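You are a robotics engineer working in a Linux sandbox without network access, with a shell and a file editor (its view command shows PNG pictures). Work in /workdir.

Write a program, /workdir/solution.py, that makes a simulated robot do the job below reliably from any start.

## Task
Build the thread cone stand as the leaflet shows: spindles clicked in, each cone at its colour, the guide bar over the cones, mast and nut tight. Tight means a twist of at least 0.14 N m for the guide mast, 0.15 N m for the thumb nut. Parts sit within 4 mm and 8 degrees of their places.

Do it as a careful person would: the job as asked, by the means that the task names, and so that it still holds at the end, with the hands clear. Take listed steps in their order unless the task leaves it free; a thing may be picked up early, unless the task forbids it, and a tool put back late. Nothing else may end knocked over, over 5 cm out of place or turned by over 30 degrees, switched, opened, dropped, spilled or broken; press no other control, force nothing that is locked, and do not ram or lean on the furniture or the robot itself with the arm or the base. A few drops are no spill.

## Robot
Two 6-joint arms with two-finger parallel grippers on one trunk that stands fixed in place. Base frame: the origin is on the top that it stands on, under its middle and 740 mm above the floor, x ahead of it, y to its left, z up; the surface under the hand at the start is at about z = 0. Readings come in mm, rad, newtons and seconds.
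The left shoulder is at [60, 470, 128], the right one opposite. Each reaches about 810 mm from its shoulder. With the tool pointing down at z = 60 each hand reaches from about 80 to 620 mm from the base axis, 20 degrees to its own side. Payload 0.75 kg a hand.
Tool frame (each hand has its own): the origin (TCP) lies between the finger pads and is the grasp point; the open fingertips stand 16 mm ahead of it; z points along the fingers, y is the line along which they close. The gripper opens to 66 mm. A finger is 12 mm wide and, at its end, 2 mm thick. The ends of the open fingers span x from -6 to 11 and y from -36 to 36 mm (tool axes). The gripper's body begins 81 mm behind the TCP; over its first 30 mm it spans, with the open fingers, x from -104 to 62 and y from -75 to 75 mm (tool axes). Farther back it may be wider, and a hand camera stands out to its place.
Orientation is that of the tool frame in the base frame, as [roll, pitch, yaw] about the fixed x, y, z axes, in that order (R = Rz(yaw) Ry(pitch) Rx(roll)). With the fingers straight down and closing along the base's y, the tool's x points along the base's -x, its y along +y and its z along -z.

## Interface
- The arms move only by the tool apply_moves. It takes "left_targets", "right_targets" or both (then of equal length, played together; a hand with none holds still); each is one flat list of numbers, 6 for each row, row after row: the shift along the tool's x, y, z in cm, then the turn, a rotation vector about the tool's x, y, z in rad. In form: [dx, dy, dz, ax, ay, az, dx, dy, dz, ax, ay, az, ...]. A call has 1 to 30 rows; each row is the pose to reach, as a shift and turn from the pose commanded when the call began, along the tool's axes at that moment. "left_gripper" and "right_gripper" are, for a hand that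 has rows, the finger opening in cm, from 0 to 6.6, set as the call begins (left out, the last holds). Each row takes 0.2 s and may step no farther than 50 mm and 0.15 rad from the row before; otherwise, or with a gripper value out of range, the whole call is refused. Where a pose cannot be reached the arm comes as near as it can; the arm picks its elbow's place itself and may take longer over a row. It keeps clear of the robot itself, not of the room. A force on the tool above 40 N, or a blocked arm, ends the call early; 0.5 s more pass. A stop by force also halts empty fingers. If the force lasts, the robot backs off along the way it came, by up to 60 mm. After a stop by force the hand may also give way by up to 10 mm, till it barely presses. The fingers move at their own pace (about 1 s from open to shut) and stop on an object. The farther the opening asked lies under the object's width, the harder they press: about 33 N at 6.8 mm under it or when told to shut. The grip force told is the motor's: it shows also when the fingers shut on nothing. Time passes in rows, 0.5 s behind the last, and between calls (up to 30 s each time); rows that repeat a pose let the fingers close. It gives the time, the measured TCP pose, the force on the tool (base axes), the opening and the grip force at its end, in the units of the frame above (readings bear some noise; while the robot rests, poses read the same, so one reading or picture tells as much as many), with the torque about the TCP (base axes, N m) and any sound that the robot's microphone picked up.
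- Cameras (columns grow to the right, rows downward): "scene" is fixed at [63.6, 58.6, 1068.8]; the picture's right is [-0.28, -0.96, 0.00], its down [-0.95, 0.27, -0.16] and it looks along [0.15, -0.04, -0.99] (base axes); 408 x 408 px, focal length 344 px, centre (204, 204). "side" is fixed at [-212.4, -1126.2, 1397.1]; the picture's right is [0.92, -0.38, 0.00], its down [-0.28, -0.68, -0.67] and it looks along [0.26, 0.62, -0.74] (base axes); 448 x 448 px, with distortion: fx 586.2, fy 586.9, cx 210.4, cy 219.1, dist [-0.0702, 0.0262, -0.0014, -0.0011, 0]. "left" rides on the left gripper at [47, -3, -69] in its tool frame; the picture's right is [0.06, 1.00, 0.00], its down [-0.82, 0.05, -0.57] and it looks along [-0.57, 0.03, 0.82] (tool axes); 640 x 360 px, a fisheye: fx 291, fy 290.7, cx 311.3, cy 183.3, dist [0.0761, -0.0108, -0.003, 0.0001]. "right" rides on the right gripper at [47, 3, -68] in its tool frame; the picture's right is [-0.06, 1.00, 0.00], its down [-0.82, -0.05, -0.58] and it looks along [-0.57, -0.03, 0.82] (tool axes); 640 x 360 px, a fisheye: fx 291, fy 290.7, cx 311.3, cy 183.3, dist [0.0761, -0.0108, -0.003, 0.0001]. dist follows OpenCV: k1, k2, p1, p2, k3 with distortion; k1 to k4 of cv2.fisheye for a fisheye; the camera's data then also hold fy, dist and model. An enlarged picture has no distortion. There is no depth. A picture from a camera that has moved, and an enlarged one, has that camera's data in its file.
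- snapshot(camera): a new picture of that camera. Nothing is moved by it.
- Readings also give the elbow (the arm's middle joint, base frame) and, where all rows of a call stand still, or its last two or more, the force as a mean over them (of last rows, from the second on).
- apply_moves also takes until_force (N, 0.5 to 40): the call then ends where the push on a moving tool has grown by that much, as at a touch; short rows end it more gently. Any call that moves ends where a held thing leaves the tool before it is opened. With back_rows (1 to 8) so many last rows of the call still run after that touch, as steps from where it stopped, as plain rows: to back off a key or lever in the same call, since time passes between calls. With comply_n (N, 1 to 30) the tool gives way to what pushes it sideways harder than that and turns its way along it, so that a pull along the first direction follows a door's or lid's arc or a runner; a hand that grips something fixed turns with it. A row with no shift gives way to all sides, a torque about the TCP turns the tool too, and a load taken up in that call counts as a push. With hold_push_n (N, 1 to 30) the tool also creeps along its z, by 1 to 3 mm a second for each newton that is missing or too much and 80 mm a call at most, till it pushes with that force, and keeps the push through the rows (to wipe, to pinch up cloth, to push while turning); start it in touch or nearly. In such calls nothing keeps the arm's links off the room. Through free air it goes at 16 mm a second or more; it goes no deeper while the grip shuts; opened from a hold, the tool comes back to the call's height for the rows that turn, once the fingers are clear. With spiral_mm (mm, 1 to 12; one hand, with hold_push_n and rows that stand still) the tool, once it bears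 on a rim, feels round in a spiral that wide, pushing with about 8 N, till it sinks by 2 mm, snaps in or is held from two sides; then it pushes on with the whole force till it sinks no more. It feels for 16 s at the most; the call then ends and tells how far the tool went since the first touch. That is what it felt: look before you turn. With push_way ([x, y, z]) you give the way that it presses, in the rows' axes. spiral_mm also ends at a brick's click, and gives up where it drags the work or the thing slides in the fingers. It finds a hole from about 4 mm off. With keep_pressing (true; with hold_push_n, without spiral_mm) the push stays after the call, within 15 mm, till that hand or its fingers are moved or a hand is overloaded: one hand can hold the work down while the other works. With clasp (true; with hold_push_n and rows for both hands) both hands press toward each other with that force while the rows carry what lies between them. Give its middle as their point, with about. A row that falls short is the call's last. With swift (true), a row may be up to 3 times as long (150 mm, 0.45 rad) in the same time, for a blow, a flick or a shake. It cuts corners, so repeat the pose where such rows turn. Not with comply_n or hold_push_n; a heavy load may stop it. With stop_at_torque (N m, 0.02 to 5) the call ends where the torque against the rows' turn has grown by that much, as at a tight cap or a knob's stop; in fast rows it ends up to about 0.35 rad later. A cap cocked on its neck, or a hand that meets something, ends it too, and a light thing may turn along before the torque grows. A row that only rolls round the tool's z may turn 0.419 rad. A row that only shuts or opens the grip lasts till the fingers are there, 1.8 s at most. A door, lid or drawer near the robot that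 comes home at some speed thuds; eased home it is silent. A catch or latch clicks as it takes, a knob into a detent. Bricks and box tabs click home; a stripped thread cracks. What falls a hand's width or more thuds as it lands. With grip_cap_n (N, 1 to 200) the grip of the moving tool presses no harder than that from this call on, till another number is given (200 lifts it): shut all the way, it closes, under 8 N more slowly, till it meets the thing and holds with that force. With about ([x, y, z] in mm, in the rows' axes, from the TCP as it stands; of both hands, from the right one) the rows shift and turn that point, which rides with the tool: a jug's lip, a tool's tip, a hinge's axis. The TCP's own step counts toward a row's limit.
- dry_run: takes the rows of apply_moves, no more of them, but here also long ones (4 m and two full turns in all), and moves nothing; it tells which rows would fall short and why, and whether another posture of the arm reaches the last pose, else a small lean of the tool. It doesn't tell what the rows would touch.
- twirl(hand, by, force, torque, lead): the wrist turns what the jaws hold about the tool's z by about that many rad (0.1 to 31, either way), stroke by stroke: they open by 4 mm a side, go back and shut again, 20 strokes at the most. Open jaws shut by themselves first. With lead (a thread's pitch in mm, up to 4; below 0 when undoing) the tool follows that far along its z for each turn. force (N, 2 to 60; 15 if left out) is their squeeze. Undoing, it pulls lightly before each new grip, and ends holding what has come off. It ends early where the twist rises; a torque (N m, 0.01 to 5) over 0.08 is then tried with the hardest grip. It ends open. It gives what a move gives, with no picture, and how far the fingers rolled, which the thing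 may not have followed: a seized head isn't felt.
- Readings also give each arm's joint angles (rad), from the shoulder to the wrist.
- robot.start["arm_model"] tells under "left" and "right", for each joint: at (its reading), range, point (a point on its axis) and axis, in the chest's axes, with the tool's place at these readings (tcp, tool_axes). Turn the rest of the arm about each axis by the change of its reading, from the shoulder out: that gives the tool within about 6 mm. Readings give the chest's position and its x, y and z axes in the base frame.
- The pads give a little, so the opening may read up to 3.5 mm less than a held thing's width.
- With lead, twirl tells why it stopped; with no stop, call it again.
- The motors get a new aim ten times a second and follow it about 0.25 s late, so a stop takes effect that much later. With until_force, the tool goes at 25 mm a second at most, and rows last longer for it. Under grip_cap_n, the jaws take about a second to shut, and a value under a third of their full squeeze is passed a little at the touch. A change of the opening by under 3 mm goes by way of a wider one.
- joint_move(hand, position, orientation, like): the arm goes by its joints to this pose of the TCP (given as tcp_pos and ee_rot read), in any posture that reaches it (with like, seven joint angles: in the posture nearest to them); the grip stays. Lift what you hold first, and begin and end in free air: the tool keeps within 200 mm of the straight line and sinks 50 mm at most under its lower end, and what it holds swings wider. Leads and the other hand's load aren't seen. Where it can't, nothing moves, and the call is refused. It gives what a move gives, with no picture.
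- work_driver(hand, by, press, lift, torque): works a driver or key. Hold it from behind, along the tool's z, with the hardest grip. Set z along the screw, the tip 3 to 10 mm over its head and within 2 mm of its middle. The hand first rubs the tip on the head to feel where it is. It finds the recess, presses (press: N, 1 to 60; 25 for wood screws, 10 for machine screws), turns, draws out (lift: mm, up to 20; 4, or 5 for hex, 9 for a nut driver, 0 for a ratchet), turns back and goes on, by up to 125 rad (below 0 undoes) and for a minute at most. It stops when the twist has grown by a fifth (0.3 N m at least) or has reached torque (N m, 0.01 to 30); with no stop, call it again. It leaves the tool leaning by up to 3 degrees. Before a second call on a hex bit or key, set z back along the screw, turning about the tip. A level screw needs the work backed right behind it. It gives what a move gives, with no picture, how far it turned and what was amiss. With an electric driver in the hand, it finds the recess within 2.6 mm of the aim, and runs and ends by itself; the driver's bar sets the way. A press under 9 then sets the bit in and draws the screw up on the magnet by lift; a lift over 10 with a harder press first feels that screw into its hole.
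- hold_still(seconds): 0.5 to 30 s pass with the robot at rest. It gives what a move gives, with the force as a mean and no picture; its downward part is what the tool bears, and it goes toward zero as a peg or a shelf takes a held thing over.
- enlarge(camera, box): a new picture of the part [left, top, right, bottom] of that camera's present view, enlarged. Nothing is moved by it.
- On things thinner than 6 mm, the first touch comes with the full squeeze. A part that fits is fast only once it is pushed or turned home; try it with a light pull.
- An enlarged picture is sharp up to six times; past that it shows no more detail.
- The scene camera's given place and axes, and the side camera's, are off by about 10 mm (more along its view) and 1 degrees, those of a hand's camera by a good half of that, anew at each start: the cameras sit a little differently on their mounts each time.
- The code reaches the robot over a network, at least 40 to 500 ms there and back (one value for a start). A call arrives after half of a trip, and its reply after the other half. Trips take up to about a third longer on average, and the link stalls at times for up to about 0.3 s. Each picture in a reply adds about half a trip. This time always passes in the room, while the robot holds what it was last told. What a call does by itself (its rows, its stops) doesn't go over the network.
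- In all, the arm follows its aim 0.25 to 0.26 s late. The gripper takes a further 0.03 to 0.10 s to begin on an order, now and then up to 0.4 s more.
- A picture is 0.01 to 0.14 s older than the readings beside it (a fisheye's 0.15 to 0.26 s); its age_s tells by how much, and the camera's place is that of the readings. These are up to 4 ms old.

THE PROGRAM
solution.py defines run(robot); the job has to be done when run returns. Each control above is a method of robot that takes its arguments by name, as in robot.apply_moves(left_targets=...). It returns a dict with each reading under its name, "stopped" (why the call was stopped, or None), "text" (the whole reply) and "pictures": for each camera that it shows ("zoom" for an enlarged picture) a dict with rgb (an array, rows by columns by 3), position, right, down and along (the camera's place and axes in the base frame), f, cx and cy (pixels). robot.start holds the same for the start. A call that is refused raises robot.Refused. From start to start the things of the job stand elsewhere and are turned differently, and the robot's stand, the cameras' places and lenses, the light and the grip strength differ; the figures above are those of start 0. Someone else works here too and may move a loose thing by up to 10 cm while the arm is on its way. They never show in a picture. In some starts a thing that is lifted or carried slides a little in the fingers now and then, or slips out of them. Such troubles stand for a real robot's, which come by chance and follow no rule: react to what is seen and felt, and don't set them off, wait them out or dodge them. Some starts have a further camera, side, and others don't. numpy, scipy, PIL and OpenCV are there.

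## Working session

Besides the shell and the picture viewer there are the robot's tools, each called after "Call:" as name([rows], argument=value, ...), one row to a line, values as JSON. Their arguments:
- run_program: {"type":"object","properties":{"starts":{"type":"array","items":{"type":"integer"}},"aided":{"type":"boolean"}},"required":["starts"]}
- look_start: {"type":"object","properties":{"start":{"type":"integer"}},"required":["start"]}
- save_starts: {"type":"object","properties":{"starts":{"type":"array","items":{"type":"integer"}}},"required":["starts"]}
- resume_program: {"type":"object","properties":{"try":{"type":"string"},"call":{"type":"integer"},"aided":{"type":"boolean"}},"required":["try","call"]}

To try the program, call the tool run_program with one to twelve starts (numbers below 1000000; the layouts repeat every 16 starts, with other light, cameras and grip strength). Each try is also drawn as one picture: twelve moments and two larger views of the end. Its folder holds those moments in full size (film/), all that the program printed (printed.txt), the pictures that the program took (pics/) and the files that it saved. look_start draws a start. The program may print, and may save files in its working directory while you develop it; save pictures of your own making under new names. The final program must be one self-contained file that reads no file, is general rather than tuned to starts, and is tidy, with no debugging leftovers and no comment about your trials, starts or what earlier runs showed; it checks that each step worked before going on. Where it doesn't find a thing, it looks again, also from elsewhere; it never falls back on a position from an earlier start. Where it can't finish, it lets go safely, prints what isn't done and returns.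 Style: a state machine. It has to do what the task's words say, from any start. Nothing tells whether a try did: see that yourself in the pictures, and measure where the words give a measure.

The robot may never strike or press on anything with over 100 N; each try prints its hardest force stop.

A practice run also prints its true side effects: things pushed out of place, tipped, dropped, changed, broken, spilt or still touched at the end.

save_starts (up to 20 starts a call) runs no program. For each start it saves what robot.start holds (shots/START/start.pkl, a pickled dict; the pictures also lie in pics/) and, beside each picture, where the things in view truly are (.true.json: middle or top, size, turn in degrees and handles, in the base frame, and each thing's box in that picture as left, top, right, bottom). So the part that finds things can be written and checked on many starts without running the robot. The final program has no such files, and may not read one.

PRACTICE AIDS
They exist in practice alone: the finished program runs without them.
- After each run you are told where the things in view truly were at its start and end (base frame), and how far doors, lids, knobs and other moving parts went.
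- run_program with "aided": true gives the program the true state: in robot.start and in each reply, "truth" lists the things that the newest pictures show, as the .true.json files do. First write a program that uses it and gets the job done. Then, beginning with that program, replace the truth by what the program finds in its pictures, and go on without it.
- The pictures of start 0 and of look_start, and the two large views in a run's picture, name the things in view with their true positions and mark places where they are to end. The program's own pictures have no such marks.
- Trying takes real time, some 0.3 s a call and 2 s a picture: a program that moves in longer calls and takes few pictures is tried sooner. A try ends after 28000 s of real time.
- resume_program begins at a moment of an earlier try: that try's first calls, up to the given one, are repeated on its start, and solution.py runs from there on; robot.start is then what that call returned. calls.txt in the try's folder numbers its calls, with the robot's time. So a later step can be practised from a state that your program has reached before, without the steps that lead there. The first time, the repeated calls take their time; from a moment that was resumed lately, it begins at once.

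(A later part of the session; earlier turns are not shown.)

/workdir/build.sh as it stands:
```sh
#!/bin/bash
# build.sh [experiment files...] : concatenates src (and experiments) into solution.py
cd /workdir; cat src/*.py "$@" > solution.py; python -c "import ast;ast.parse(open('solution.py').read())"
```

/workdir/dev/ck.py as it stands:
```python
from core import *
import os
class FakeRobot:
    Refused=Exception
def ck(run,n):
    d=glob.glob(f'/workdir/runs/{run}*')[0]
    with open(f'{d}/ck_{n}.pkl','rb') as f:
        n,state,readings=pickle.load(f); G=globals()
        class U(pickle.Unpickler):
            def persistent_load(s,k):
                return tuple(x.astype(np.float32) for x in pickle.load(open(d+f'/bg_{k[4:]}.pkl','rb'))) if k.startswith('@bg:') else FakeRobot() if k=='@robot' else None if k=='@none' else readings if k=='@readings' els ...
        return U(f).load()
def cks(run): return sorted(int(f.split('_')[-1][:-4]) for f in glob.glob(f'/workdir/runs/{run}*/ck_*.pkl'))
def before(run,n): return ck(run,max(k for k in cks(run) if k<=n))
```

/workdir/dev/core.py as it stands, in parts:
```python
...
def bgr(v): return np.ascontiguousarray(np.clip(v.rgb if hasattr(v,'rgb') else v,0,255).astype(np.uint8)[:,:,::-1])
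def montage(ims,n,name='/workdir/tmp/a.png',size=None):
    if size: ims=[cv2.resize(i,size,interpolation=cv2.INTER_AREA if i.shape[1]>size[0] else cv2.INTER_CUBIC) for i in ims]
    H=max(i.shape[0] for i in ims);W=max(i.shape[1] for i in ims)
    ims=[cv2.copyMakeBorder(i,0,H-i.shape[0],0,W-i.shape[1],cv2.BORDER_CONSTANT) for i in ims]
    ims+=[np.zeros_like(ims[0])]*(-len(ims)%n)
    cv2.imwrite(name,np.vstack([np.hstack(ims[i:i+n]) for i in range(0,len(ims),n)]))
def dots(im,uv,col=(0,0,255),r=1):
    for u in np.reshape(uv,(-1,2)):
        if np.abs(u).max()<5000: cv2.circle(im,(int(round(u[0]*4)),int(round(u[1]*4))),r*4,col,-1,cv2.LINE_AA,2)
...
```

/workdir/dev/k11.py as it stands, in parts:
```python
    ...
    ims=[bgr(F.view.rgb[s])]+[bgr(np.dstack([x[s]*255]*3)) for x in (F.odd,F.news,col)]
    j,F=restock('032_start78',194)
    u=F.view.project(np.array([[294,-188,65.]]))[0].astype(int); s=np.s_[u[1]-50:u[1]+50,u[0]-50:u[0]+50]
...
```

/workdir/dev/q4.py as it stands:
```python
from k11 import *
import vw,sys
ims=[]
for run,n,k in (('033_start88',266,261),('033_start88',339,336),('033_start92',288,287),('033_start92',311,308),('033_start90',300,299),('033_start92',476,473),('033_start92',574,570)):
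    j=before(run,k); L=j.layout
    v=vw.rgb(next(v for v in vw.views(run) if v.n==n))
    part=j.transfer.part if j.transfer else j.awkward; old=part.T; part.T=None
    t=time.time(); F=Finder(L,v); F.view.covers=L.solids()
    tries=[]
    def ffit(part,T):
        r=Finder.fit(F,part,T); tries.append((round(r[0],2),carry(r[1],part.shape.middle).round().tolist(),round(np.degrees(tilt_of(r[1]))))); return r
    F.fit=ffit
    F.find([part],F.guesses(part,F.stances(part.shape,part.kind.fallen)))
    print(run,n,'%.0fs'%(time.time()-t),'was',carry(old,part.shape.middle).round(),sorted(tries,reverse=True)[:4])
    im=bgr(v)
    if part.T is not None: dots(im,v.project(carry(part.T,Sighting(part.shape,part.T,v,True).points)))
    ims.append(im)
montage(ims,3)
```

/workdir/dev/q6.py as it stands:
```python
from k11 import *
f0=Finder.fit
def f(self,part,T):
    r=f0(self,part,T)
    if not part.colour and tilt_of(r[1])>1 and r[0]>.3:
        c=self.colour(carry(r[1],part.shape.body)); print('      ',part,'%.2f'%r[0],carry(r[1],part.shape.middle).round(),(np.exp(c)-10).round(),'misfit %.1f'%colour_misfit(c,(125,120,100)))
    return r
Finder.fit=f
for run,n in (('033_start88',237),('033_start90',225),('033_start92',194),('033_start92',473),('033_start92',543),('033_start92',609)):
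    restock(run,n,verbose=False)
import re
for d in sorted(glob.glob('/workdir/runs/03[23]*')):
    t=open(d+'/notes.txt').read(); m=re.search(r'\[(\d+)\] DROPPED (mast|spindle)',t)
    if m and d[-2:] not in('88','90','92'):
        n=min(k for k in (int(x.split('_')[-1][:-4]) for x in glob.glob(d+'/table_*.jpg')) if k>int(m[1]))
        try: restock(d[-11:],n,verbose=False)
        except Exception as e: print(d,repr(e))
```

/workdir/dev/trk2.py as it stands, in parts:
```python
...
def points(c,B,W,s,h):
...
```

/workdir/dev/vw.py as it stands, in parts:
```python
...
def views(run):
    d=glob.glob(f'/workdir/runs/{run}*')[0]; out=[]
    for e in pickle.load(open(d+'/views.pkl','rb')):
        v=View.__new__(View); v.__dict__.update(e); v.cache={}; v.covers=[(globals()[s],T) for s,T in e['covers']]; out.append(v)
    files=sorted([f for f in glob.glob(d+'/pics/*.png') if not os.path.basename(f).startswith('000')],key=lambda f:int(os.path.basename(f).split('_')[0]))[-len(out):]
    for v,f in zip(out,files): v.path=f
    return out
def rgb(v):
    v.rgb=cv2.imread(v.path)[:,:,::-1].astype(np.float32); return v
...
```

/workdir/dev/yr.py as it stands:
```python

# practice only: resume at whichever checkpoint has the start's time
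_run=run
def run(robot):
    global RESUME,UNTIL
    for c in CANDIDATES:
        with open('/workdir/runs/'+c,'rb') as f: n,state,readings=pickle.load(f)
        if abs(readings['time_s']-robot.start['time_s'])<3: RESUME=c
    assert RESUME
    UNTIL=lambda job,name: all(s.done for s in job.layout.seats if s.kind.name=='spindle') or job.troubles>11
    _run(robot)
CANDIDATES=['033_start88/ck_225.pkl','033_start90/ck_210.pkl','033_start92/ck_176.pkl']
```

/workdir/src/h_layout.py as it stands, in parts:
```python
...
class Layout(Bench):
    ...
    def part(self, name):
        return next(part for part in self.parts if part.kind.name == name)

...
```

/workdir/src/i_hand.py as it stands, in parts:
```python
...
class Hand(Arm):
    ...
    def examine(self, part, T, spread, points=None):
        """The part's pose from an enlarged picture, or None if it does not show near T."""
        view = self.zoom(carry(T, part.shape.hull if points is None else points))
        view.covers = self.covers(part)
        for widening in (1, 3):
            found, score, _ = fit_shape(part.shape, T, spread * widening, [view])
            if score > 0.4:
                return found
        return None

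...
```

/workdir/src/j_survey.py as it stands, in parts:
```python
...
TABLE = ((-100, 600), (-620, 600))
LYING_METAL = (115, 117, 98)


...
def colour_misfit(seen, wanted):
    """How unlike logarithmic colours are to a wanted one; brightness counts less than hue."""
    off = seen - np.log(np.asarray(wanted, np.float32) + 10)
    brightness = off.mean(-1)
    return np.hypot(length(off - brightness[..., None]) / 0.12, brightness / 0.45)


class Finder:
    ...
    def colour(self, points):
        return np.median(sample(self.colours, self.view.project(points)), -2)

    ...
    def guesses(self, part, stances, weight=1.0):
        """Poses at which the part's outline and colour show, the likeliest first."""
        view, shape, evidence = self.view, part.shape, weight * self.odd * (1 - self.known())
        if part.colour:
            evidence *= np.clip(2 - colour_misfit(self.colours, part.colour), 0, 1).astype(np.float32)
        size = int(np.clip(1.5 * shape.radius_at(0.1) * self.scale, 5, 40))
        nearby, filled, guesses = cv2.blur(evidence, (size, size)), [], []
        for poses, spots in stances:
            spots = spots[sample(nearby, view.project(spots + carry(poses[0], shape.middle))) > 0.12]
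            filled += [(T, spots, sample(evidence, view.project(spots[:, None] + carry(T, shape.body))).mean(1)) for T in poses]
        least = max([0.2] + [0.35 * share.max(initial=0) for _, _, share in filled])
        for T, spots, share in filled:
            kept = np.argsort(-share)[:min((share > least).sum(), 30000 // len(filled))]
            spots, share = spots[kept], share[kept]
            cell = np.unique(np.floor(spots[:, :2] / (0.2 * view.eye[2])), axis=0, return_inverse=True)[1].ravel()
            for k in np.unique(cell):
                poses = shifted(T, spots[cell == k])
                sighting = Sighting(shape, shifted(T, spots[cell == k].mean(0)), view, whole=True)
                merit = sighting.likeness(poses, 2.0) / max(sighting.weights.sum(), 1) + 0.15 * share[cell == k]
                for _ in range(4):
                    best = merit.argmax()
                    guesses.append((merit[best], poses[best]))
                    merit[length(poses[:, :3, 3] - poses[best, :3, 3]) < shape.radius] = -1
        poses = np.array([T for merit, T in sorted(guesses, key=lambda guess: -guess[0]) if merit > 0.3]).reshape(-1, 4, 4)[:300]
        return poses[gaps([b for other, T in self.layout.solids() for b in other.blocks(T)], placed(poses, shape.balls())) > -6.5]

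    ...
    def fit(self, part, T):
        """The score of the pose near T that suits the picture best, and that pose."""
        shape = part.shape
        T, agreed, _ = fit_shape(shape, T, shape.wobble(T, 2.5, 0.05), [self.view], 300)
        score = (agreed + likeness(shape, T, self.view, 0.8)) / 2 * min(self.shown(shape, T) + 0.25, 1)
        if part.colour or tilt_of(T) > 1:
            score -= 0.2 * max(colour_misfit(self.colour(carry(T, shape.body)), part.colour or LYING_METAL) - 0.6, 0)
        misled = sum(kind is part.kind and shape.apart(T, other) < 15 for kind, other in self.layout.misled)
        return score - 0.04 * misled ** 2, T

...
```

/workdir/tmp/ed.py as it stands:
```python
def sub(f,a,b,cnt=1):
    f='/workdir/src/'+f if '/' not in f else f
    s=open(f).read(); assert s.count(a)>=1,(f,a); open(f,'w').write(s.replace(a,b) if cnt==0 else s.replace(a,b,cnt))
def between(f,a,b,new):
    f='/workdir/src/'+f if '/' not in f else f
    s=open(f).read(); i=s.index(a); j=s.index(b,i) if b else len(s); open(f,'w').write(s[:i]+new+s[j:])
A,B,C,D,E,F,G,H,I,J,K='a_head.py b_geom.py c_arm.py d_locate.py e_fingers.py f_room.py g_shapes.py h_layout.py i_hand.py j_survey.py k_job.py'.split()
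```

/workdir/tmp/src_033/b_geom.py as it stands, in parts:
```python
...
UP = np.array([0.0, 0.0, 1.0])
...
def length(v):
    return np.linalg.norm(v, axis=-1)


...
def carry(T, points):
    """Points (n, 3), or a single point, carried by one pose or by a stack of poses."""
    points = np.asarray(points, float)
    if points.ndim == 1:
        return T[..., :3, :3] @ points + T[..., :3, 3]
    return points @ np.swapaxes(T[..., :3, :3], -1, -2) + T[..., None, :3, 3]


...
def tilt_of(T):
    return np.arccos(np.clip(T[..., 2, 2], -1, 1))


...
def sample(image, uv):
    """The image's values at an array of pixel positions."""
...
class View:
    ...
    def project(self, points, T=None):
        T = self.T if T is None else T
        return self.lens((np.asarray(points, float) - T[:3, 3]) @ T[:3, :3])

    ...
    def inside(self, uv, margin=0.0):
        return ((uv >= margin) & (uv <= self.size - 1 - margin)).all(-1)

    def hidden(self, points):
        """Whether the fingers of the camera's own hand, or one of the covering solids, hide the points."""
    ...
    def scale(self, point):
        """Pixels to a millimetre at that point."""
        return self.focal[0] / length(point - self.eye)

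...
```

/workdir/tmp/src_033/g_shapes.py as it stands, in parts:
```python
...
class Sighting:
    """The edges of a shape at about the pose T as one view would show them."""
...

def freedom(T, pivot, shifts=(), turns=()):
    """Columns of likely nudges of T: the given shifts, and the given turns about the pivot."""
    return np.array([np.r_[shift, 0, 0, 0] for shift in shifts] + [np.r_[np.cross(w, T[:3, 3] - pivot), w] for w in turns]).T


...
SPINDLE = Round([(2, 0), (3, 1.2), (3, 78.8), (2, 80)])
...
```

View /workdir/tmp/a.png

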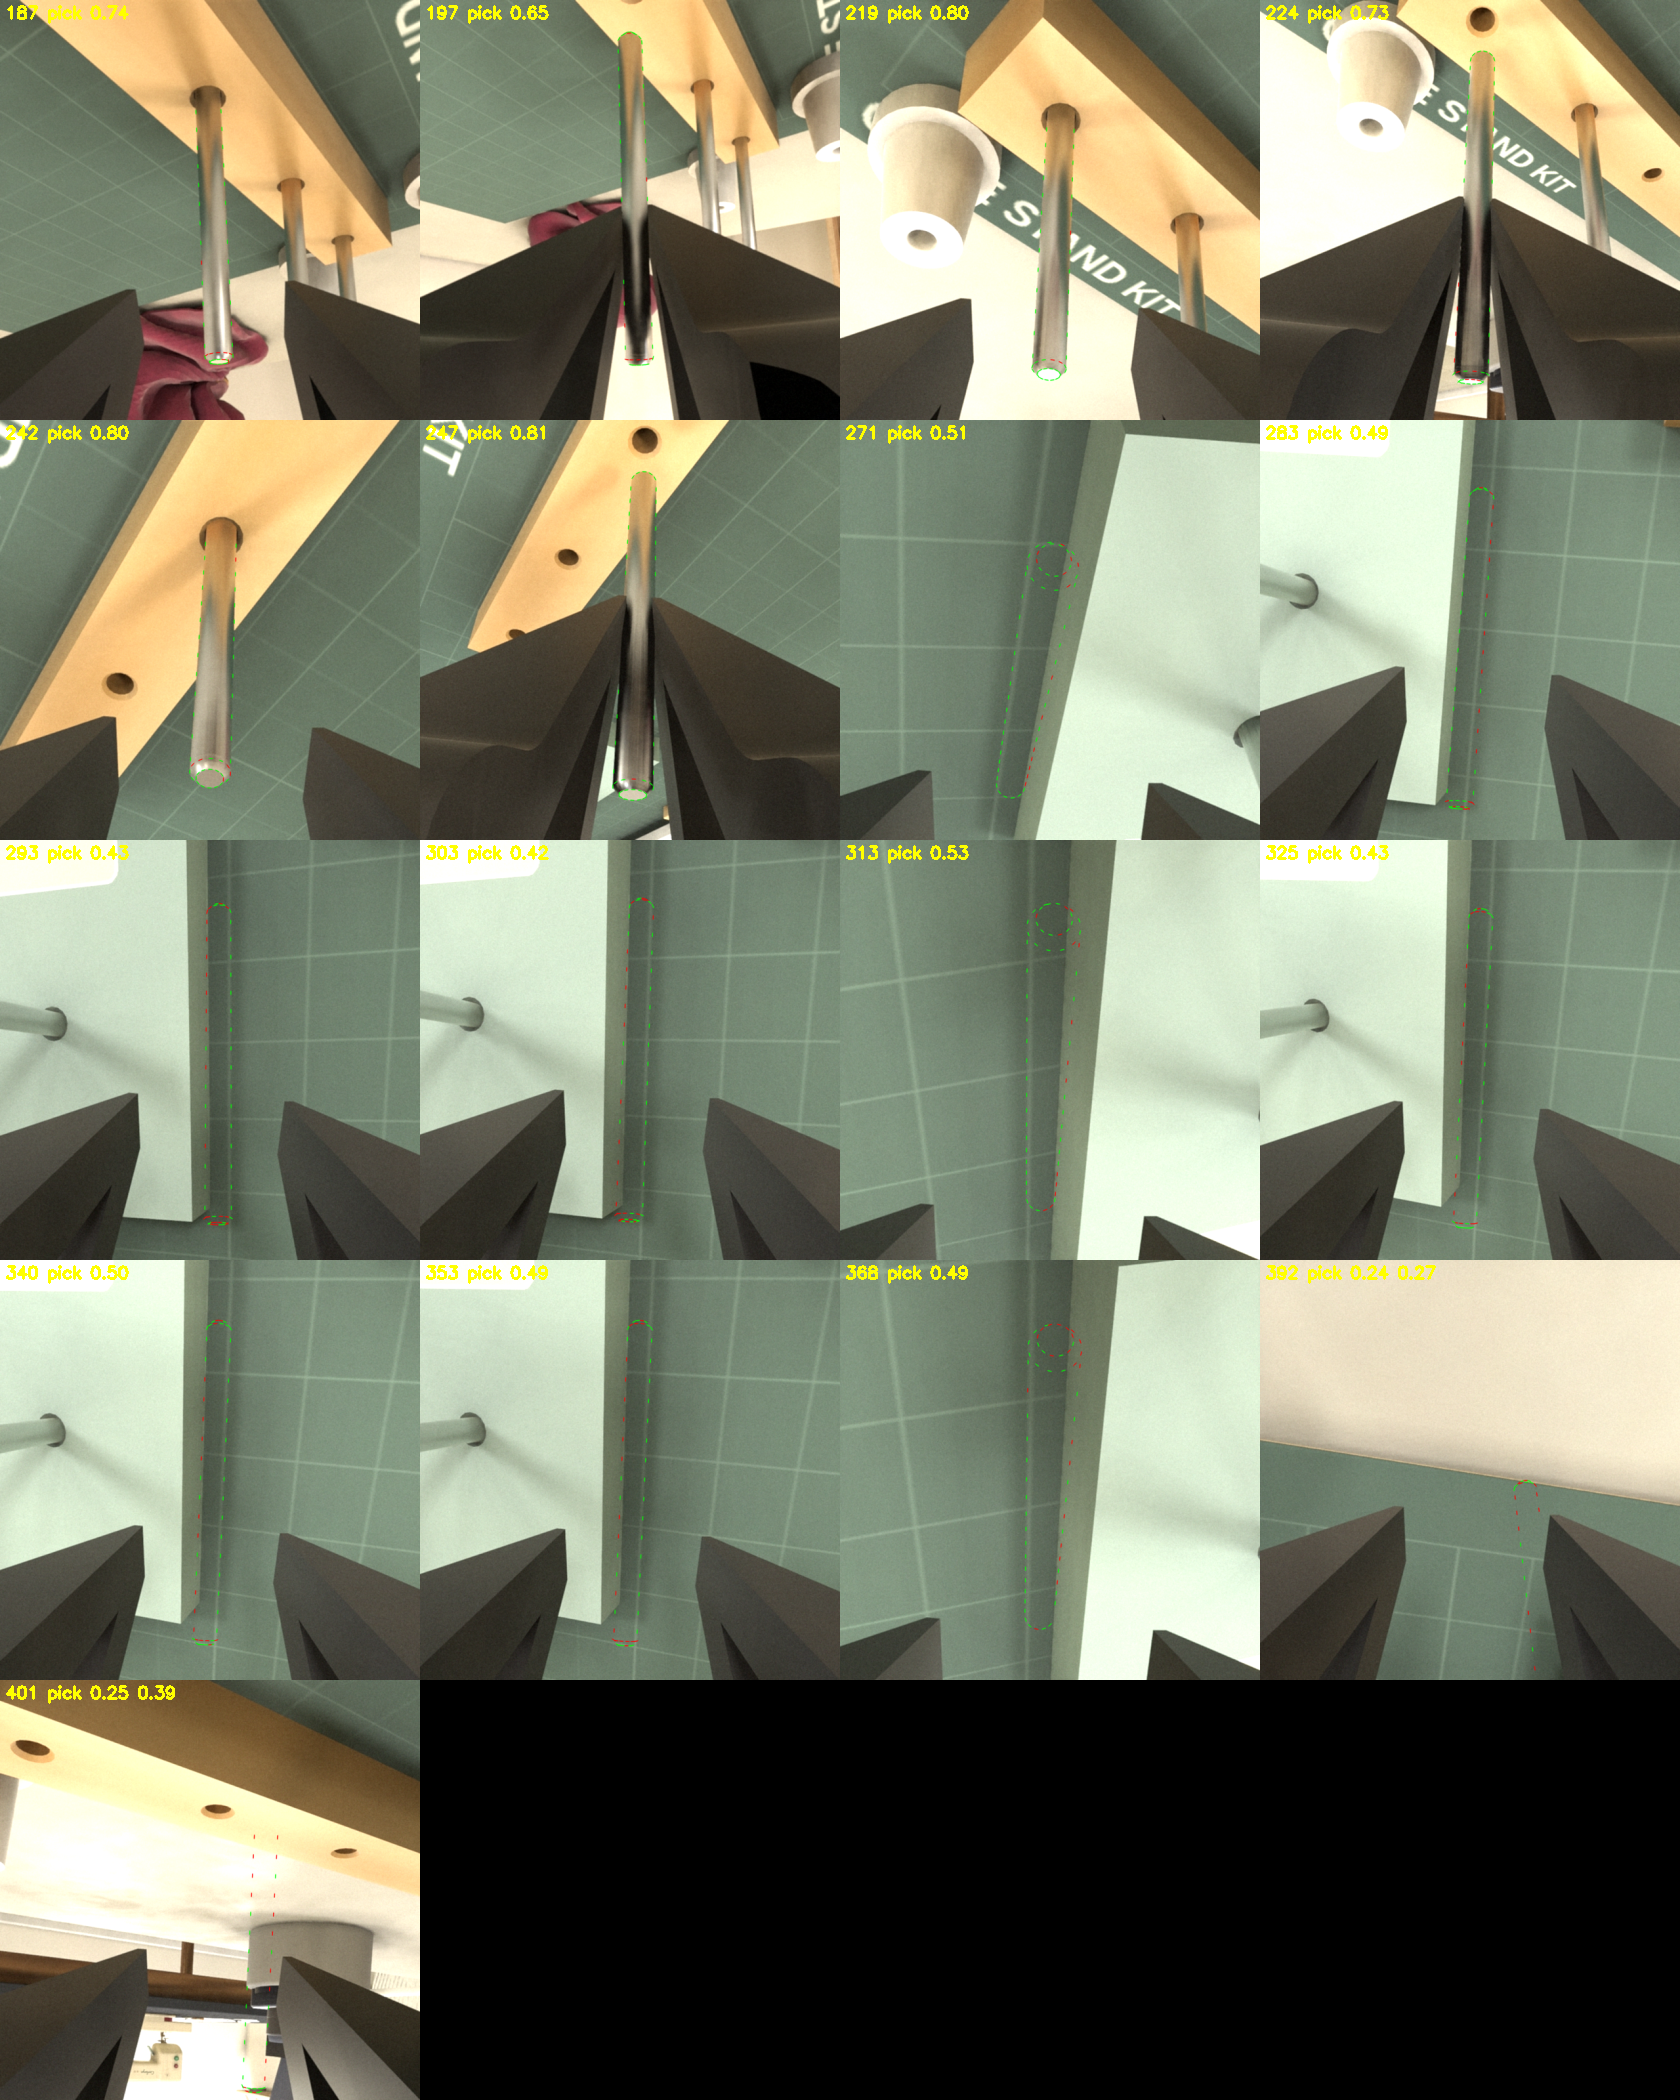

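```bash
cd /workdir/dev; cat > q7.py <<'E'
from k11 import *
import vw
def contrast(shape,T,view):
    s=Sighting(shape,T,view); p=s.points[s.contour]
    if len(p)<6: return np.zeros(3)
    uv=view.project(carry(T,p)); axis=view.project(carry(T,p*UP)); out=uv-axis
    img=np.log(cv2.GaussianBlur(view.rgb,(0,0),max(0.3*s.scale,.5))+20)
    side=(p[:,2]>2)&(p[:,2]<shape.height-2)
    ins=np.stack([sample(img,axis+k*out) for k in (0,.35,.7)]); o=sample(img,axis+1.6*out)
    d=length(ins-o).max(0)[side]
    left=(out*s.normals[s.contour]).sum(1)[side]>0
    return np.array([np.percentile(d,25),np.median(d),min(np.median(d[left]) if left.any() else 0,np.median(d[~left]) if (~left).any() else 0)])
ims=[]
for run in ('033_start87','033_start88','033_start90','033_start92','034_','035_','036_','032_start78'):
    k=0
    for v in vw.views(run):
        if v.fits and v.fits[-1][0]=='SPINDLE' and 'zoom' in v.file and v.state in('pick','free_up') and tilt_of(v.fits[-1][3])>1 and v.fits[-1][4]>.4 and k<8:
            k+=1; vw.rgb(v); T=v.fits[-1][3]; c=contrast(SPINDLE,T,v)
            im=bgr(v); dots(im,v.project(carry(T,SPINDLE.ends)),r=4); im=cv2.resize(im,(200,200),interpolation=cv2.INTER_AREA)
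            cv2.putText(im,'%.2f | %.2f %.2f %.2f'%(v.fits[-1][4],*c),(2,14),0,.45,(0,255,255),1); ims.append(im)
montage(ims,9)
E
OMP_NUM_THREADS=1 timeout 550 python q7.py
```

```text
(no output)
```

View /workdir/tmp/a.png

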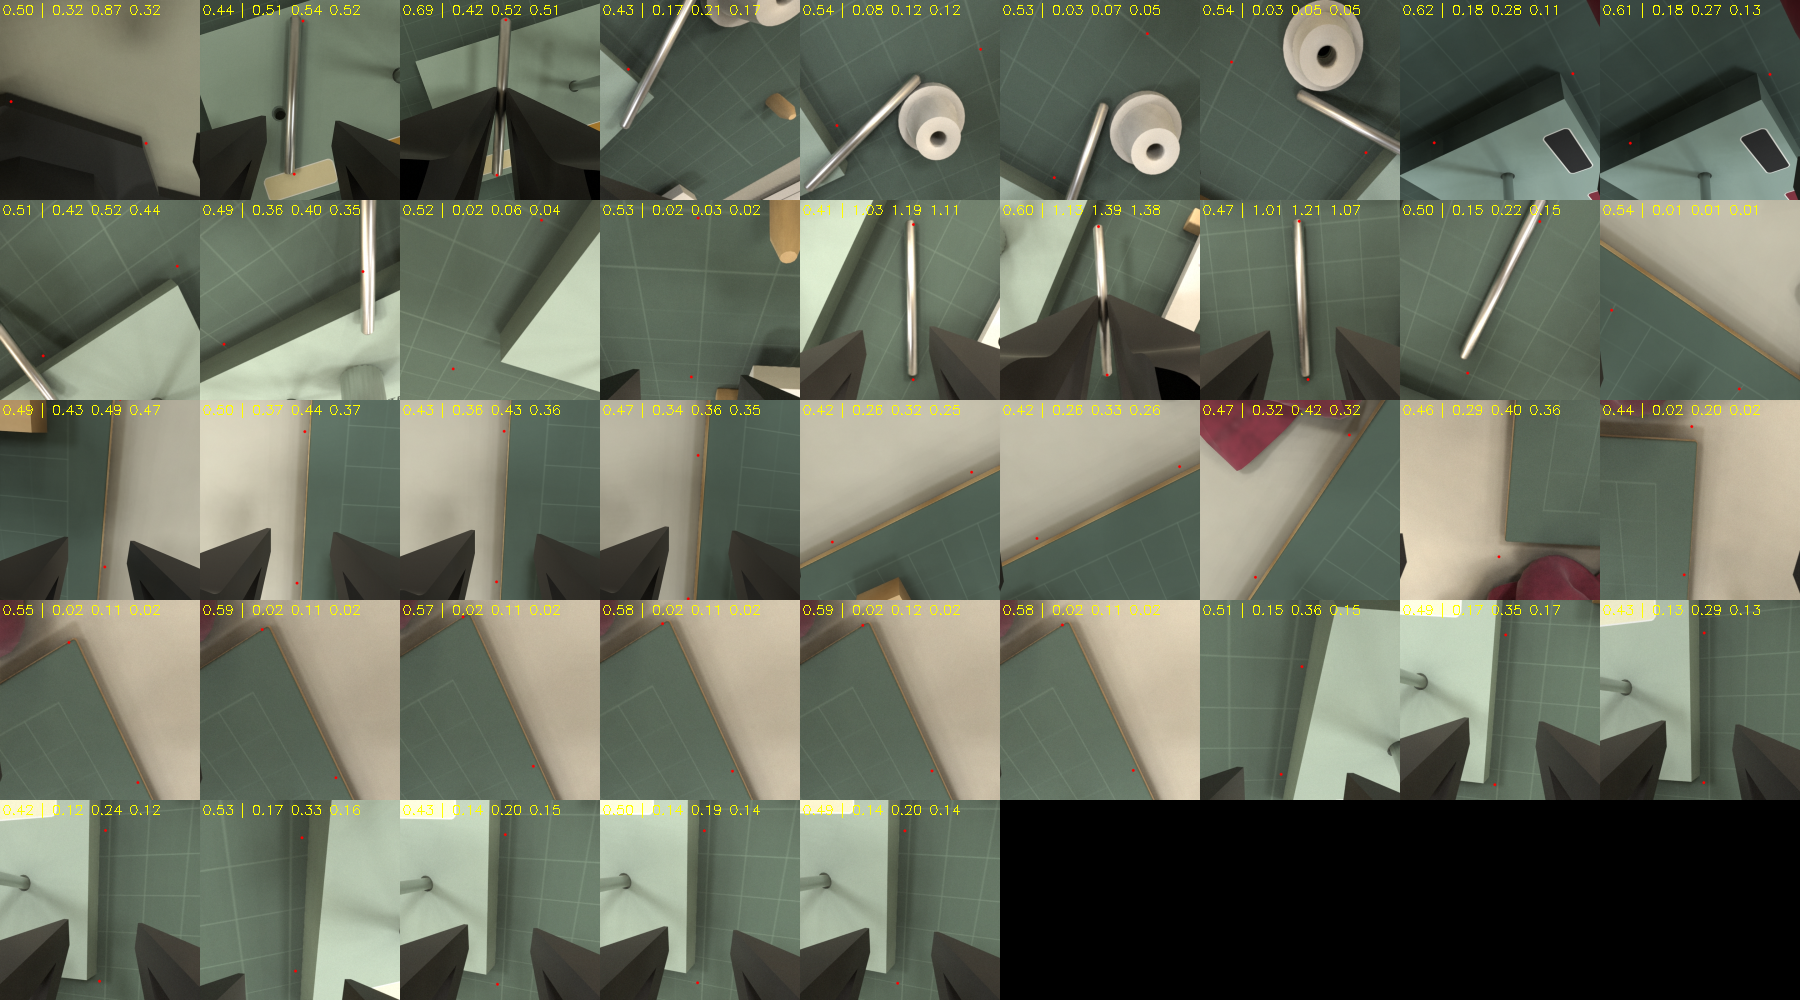

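```bash
cd /workdir/tmp; cat > e13.py <<'E'
from ed import *
sub(J,"""        if part.colour or tilt_of(T) > 1:
            score -= 0.2 * max(colour_misfit(self.colour(carry(T, shape.body)), part.colour or LYING_METAL) - 0.6, 0)
""","""        score += credit(shape, T, self.view)
        if part.colour:
            score -= 0.2 * max(colour_misfit(self.colour(carry(T, shape.body)), part.colour) - 0.6, 0)
""")
sub(J,"LYING_METAL = (115, 117, 98)\n","")
sub(J,"""part.colour), 0, 1).astype(np.float32)
""","""part.colour), 0, 1).astype(np.float32)
        if shape is SPINDLE:
            evidence *= gleam(view, self.scale)
""")
sub(G,"""def freedom(""","""def gleam(view, scale):
    \"\"\"From 0 to 1: how much brighter the picture is near each pixel than on both sides, as along a thin steel rod.\"\"\"
    size = int(np.clip(7 * scale, 5, 45)) | 1
    if ("gleam", size) not in view.cache:
        light = cv2.GaussianBlur(np.log(view.rgb.mean(-1).clip(0) + 20), (0, 0), size / 14)
        ridge = cv2.morphologyEx(light, cv2.MORPH_TOPHAT, np.ones((size, size), np.uint8))
        view.cache["gleam", size] = np.clip(cv2.dilate(ridge, np.ones((size // 2 | 1,) * 2, np.uint8)) / 0.15 - 0.7, 0, 1)
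    return view.cache["gleam", size]


def credit(shape, T, view):
    \"\"\"Adds to a fit's score. Any straight edge suits the outline of a lying spindle, but only steel gleams.\"\"\"
    if shape is not SPINDLE or tilt_of(T) < 1:
        return 0.0
    axis = carry(T, np.outer(np.linspace(3, shape.height - 3, 20), UP))
    shown = view.inside(view.project(axis)) & ~view.hidden(axis)
    return 0.5 * (sample(gleam(view, view.scale(axis.mean(0))), view.project(axis))[shown].sum() / max(shown.sum(), 8) - 0.75)


def freedom(""")
sub(I,"""            if score > 0.4:
                return found""","""            if score + (part is not self.part) * credit(part.shape, found, view) > 0.4:
                return found""")
E
python e13.py; cd ../dev; sed -i "s/c=contrast(SPINDLE,T,v)/c=[credit(SPINDLE,T,v)]/; s/'%.2f | %.2f %.2f %.2f'/'%.2f | %.2f'/" q7.py; OMP_NUM_THREADS=1 timeout 550 python q7.py; cp ../tmp/a.png ../tmp/b.png; sed -i 's/if not part.colour and tilt_of(r\[1\])>1 and r\[0\]>.3:/if not part.colour and tilt_of(r[1])>1 and r[0]>.4:/; s/DROPPED (mast|spindle)/DROPPED (spindle)/' q6.py; OMP_NUM_THREADS=1 timeout 550 python q6.py | cut -c1-100; OMP_NUM_THREADS=1 timeout 500 python q4.py | sed 's/np.float64//g'
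```

```text
       spindle 0.45 [ 275. -113.   25.] [127. 144. 121.] misfit 1.1
033_start88 237 3.6s [('spindle', ([275.0, -113.0, 25.0], 69))]
       spindle 0.59 [292.  80.  21.] [130. 127. 106.] misfit 0.2
       spindle 0.60 [292.  80.  20.] [130. 127. 105.] misfit 0.1
       spindle 0.50 [292.  82.  21.] [111. 109.  88.] misfit 0.3
033_start90 225 4.7s [('spindle', ([292.0, 80.0, 20.0], 76))]
       spindle 0.68 [ 332. -177.   21.] [116. 117.  99.] misfit 0.4
       spindle 0.67 [ 332. -176.   21.] [108. 110.  93.] misfit 0.5
       spindle 0.65 [ 332. -177.   20.] [109. 111.  93.] misfit 0.4
       spindle 0.60 [ 326. -176.   27.] [111. 113.  95.] misfit 0.4
033_start92 194 5.9s [('spindle', ([332.0, -177.0, 21.0], 106))]
033_start92 473 4.7s []
       spindle 0.64 [ 257. -332.   12.] [112. 118. 107.] misfit 0.9
033_start92 543 2.7s []
033_start92 609 4.4s []
       spindle 0.40 [515. 109.   8.] [156. 153. 129.] misfit 0.5
       spindle 0.40 [515. 109.   8.] [156. 153. 129.] misfit 0.5
032_start78 194 5.9s [('spindle', None)]
032_start82 245 2.1s [('spindle', ([217.0, 315.0, 52.0], 2))]
033_start87 242 3.2s [('spindle', None)]
033_start88 266 4s was [241.  79.  49.] [((0.75), [267.0, 87.0, 27.0], 69), ((0.75), [267.0, 87.0, 27.0], 69), ((0.65), [522.0, 117.0, 8.0], 82), ((0.64), [300.0, 104.0, 26.0], 74)]
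033_start88 339 4s was [235.  86.  50.] [((0.7), [268.0, 87.0, 27.0], 69), ((0.64), [300.0, 104.0, 25.0], 70), ((0.63), [266.0, 91.0, 21.0], 75), ((0.53), [265.0, 96.0, 12.0], 92)]
033_start92 288 2s was [ 319. -170.   49.] [((0.4), [217.0, -154.0, 23.0], 66), ((0.32), [209.0, -140.0, 21.0], 104), ((0.26), [217.0, -148.0, 23.0], 113), ((0.02), [186.0, -134.0, 6.0], 96)]
033_start92 311 2s was [ 322. -170.   48.] [((0.5), [221.0, -149.0, 28.0], 89), ((0.37), [217.0, -151.0, 23.0], 113), ((0.03), [209.0, -140.0, 21.0], 77), ((-0.01), [212.0, -137.0, 21.0], 77)]
033_start90 300 4s was [290.  99.  13.] [((0.68), [290.0, 85.0, 21.0], 76), ((0.66), [289.0, 86.0, 22.0], 76), ((0.66), [287.0, 91.0, 21.0], 77), ((0.64), [440.0, 131.0, 12.0], 91)]
033_start92 476 3s was [364.  36.  14.] [((0.61), [348.0, -117.0, 12.0], 89), ((0.6), [348.0, -114.0, 13.0], 89), ((0.58), [338.0, -68.0, 20.0], 105), ((0.56), [337.0, -65.0, 20.0], 104)]
033_start92 574 1s was [ 139. -259.   11.] [((0.59), [175.0, -283.0, 18.0], 107), ((0.51), [174.0, -287.0, 21.0], 103), ((-0.38), [-97.0, -581.0, 3.0], 90), ((-0.38), [-97.0, -584.0, 3.0], 90)]
```

View /workdir/tmp/b.png

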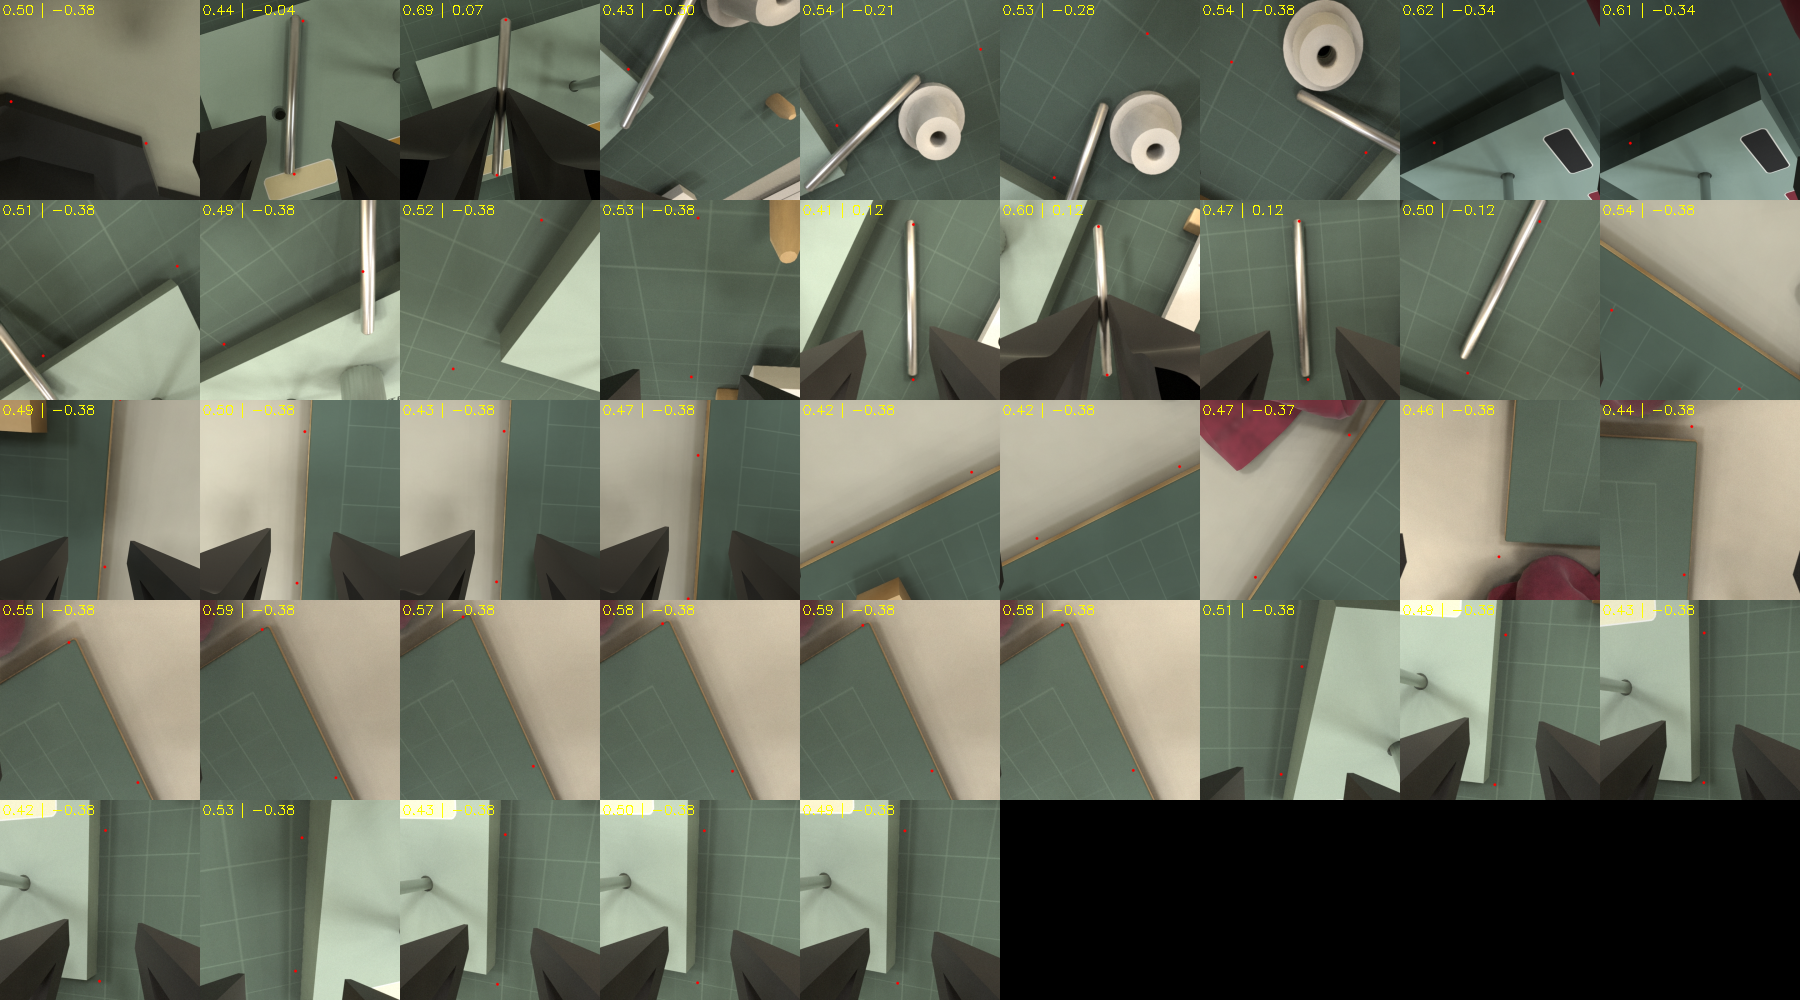

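```bash
cd /workdir/tmp; cat > e14.py <<'E'
from ed import *
sub(G,"max(shown.sum(), 8) - 0.75)","max(shown.sum(), 8) - 0.55)")
sub(J,"evidence *= gleam(view, self.scale)","evidence *= 0.4 + 0.6 * gleam(view, self.scale)")
E
python e14.py; cd ../dev; OMP_NUM_THREADS=1 timeout 550 python q6.py | cut -c1-100; cd ..; sed -i "s/    assert RESUME/    assert RESUME; robot.start.setdefault('pictures',{}).setdefault('scene',None)/" dev/yr.py; ./build.sh dev/dj.py dev/yr.py
```

```text
       spindle 0.57 [308. 102.  25.] [121. 135. 113.] misfit 1.0
033_start88 237 2.9s [('spindle', ([308.0, 102.0, 25.0], 68))]
       spindle 0.69 [292.  80.  21.] [130. 127. 106.] misfit 0.2
       spindle 0.60 [292.  82.  21.] [111. 109.  88.] misfit 0.3
       spindle 0.70 [292.  80.  20.] [130. 127. 105.] misfit 0.1
033_start90 225 3.2s [('spindle', ([292.0, 80.0, 20.0], 76))]
       spindle 0.78 [ 332. -177.   21.] [116. 117.  99.] misfit 0.4
       spindle 0.77 [ 332. -176.   21.] [108. 110.  93.] misfit 0.5
       spindle 0.75 [ 332. -177.   20.] [109. 111.  93.] misfit 0.4
033_start92 194 3.1s [('spindle', ([332.0, -177.0, 21.0], 106))]
033_start92 473 2.7s []
       spindle 0.74 [ 257. -332.   12.] [112. 118. 107.] misfit 0.9
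033_start92 543 2.6s []
033_start92 609 2.9s []
032_start78 194 2.9s [('spindle', None)]
032_start82 245 1.7s [('spindle', ([217.0, 315.0, 52.0], 2))]
033_start87 242 3.2s [('spindle', None)]
```

Call:
resume_program(try="033_start88", call=225)

```text
start 88: the program ran to its end; ended at 970 s after 295 calls; force stops 0; side effects: none; picture: runs/037_start88/film.png
truly, at the start (base frame, mm): cone adapter middle [192.0, 242.0, 22.0], turned 37.0 degrees; cone adapter middle [120.0, 32.0, 17.0], turned -35.0 degrees; cone adapter middle [456.0, 225.0, 26.0], turned 64.0 degrees; cone adapter middle [322.0, 237.0, 26.0], turned 7.0 degrees; overlocker cone middle [308.0, -424.0, 50.0], turned -70.0 degrees; overlocker cone middle [356.0, -339.0, 50.0], turned -69.0 degrees; overlocker cone middle [240.0, -272.0, 50.0], turned -136.0 degrees; overlocker cone middle [350.0, -265.0, 50.0], turned -90.0 degrees; thread guide bar middle [455.0, -50.0, 24.0], turned -90.0 degrees; steel spindle middle [260.0, 312.0, 53.0], turned -90.0 degrees; steel spindle middle [260.0, 267.0, 53.0], turned -90.0 degrees; steel spindle middle [260.0, 222.0, 53.0], turned -90.0 degrees; steel spindle middle [260.0, 177.0, 53.0], turned -90.0 degrees; guide mast middle [440.0, 150.0, 93.0], turned -90.0 degrees; thumb nut middle [469.0, -238.0, 17.0], turned 47.0 degrees; cone stand base middle [320.0, -40.0, 23.0], turned -90.0 degrees
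truly, at the end (base frame, mm): cone adapter middle [192.0, 242.0, 22.0], turned 37.0 degrees; cone adapter middle [120.0, 32.0, 17.0], turned -35.0 degrees; cone adapter middle [456.0, 225.0, 26.0], turned 64.0 degrees; cone adapter middle [322.0, 237.0, 26.0], turned 7.0 degrees; overlocker cone middle [308.0, -424.0, 50.0], turned -70.0 degrees; overlocker cone middle [356.0, -339.0, 50.0], turned -69.0 degrees; overlocker cone middle [240.0, -272.0, 50.0], turned -136.0 degrees; overlocker cone middle [350.0, -265.0, 50.0], turned -90.0 degrees; thread guide bar middle [455.0, -50.0, 24.0], turned -90.0 degrees; steel spindle middle [320.0, -91.0, 53.0], turned 74.0 degrees; steel spindle middle [320.0, 77.0, 53.0], turned -100.0 degrees; steel spindle middle [320.0, 9.0, 53.0], turned 130.0 degrees; steel spindle middle [320.0, -159.0, 53.0], turned 0.0 degrees; guide mast middle [320.0, -41.0, 109.0], turned -109.0 degrees; thumb nut middle [469.0, -238.0, 17.0], turned 47.0 degrees; cone stand base middle [320.0, -41.0, 23.0], turned -90.0 degrees
pick: the spindle is not where it was
pick: the fingers did not close on the spindle
pick: the fingers did not close on the spindle
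pick: the spindle is not where it was
calls 520 real 316 done 5 troubles 5
```

Call:
resume_program(try="033_start90", call=210)

```text
start 90: the program ran to its end; ended at 638 s after 164 calls; force stops 0; side effects: none; picture: runs/038_start90/film.png
truly, at the start (base frame, mm): cone adapter middle [360.0, 287.0, 26.0], turned 116.0 degrees; cone adapter middle [316.0, 116.0, 26.0], turned 85.0 degrees; cone adapter middle [161.0, 198.0, 26.0], turned -62.0 degrees; cone adapter middle [161.0, 295.0, 26.0], turned -136.0 degrees; overlocker cone middle [200.0, -441.0, 50.0], turned -104.0 degrees; overlocker cone middle [286.0, -469.0, 50.0], turned -56.0 degrees; overlocker cone middle [178.0, -310.0, 50.0], turned 171.0 degrees; overlocker cone middle [315.0, -296.0, 50.0], turned 149.0 degrees; thread guide bar middle [405.0, -100.0, 24.0], turned -90.0 degrees; steel spindle middle [210.0, 262.0, 53.0], turned -90.0 degrees; steel spindle middle [210.0, 217.0, 53.0], turned -90.0 degrees; steel spindle middle [210.0, 172.0, 53.0], turned -90.0 degrees; steel spindle middle [210.0, 127.0, 53.0], turned -90.0 degrees; guide mast middle [390.0, 100.0, 93.0], turned -90.0 degrees; thumb nut middle [362.0, -233.0, 17.0], turned -70.0 degrees; cone stand base middle [270.0, -90.0, 23.0], turned -90.0 degrees
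truly, at the end (base frame, mm): cone adapter middle [360.0, 287.0, 26.0], turned 116.0 degrees; cone adapter middle [323.0, 118.0, 26.0], turned 85.0 degrees; cone adapter middle [161.0, 198.0, 26.0], turned -62.0 degrees; cone adapter middle [161.0, 295.0, 26.0], turned -136.0 degrees; overlocker cone middle [200.0, -441.0, 50.0], turned -104.0 degrees; overlocker cone middle [286.0, -469.0, 50.0], turned -56.0 degrees; overlocker cone middle [178.0, -310.0, 50.0], turned 171.0 degrees; overlocker cone middle [315.0, -296.0, 50.0], turned 149.0 degrees; thread guide bar middle [405.0, -100.0, 24.0], turned -90.0 degrees; steel spindle middle [270.0, 27.0, 53.0], turned -102.0 degrees; steel spindle middle [270.0, -41.0, 53.0], turned 160.0 degrees; steel spindle middle [269.0, -141.0, 53.0], turned -176.0 degrees; steel spindle middle [269.0, -209.0, 53.0], turned 1.0 degrees; guide mast middle [269.0, -91.0, 109.0], turned -120.0 degrees; thumb nut middle [362.0, -233.0, 17.0], turned -70.0 degrees; cone stand base middle [269.0, -91.0, 23.0], turned -90.0 degrees
calls 374 real 189 done 5 troubles 1
```

Call:
resume_program(try="033_start92", call=176)

```text
start 92: the program ran to its end; ended at 901 s after 330 calls; force stops 0; side effects: cs spindle is still touched; picture: runs/039_start92/film.png
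truly, at the start (base frame, mm): cone adapter middle [170.0, 271.0, 26.0], turned -95.0 degrees; cone adapter middle [171.0, -71.0, 26.0], turned 94.0 degrees; cone adapter middle [239.0, 306.0, 26.0], turned -3.0 degrees; cone adapter middle [45.0, 314.0, 17.0], turned -6.0 degrees; overlocker cone middle [202.0, -550.0, 20.0], turned 5.0 degrees; overlocker cone middle [315.0, -472.0, 50.0], turned -132.0 degrees; overlocker cone middle [173.0, -337.0, 50.0], turned -170.0 degrees; overlocker cone middle [334.0, -334.0, 50.0], turned -32.0 degrees; thread guide bar middle [405.0, -100.0, 24.0], turned -90.0 degrees; steel spindle middle [210.0, 262.0, 53.0], turned -90.0 degrees; steel spindle middle [210.0, 217.0, 53.0], turned -90.0 degrees; steel spindle middle [210.0, 172.0, 53.0], turned -90.0 degrees; steel spindle middle [210.0, 127.0, 53.0], turned -90.0 degrees; guide mast middle [390.0, 100.0, 93.0], turned -90.0 degrees; thumb nut middle [431.0, -262.0, 17.0], turned 159.0 degrees; red top middle [426.0, 418.0, 32.0], its own corners (two of the hem, then the upper outer ends) [[430.0, 339.0, 1.0], [422.0, 411.0, 1.0], [524.0, 467.0, 1.0], [349.0, 363.0, 1.0]], the middle of its top edge [448.0, 502.0, 5.0], 21% lying open
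truly, at the end (base frame, mm): cone adapter middle [170.0, 271.0, 26.0], turned -95.0 degrees; cone adapter middle [171.0, -71.0, 26.0], turned 94.0 degrees; cone adapter middle [239.0, 306.0, 26.0], turned -3.0 degrees; cone adapter middle [45.0, 314.0, 17.0], turned -6.0 degrees; overlocker cone middle [202.0, -550.0, 20.0], turned 5.0 degrees; overlocker cone middle [315.0, -472.0, 50.0], turned -132.0 degrees; overlocker cone middle [173.0, -337.0, 50.0], turned -170.0 degrees; overlocker cone middle [334.0, -334.0, 50.0], turned -32.0 degrees; thread guide bar middle [405.0, -100.0, 24.0], turned -90.0 degrees; steel spindle middle [270.0, -41.0, 53.0], turned -41.0 degrees; steel spindle middle [270.0, 27.0, 53.0], turned -101.0 degrees; steel spindle middle [270.0, -209.0, 53.0], turned 21.0 degrees; steel spindle middle [339.0, -163.0, 53.0], turned -32.0 degrees; guide mast middle [270.0, -91.0, 109.0], turned -110.0 degrees; thumb nut middle [431.0, -262.0, 17.0], turned 159.0 degrees; cone stand base middle [270.0, -91.0, 23.0], turned -90.0 degrees
pick: the spindle is not where it was
pick: the spindle is not where it was
pick: the spindle is not where it was
pick: the spindle is not where it was
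pick: the spindle is not where it was
pick: the spindle is not where it was
pick: the spindle is not where it was
pick: the spindle is not where it was
pick: the spindle is not where it was
set_down: the spindle cannot be placed as it is held
set_down: the spindle cannot be placed as it is held
calls 506 real 396 done 4 troubles 12
```

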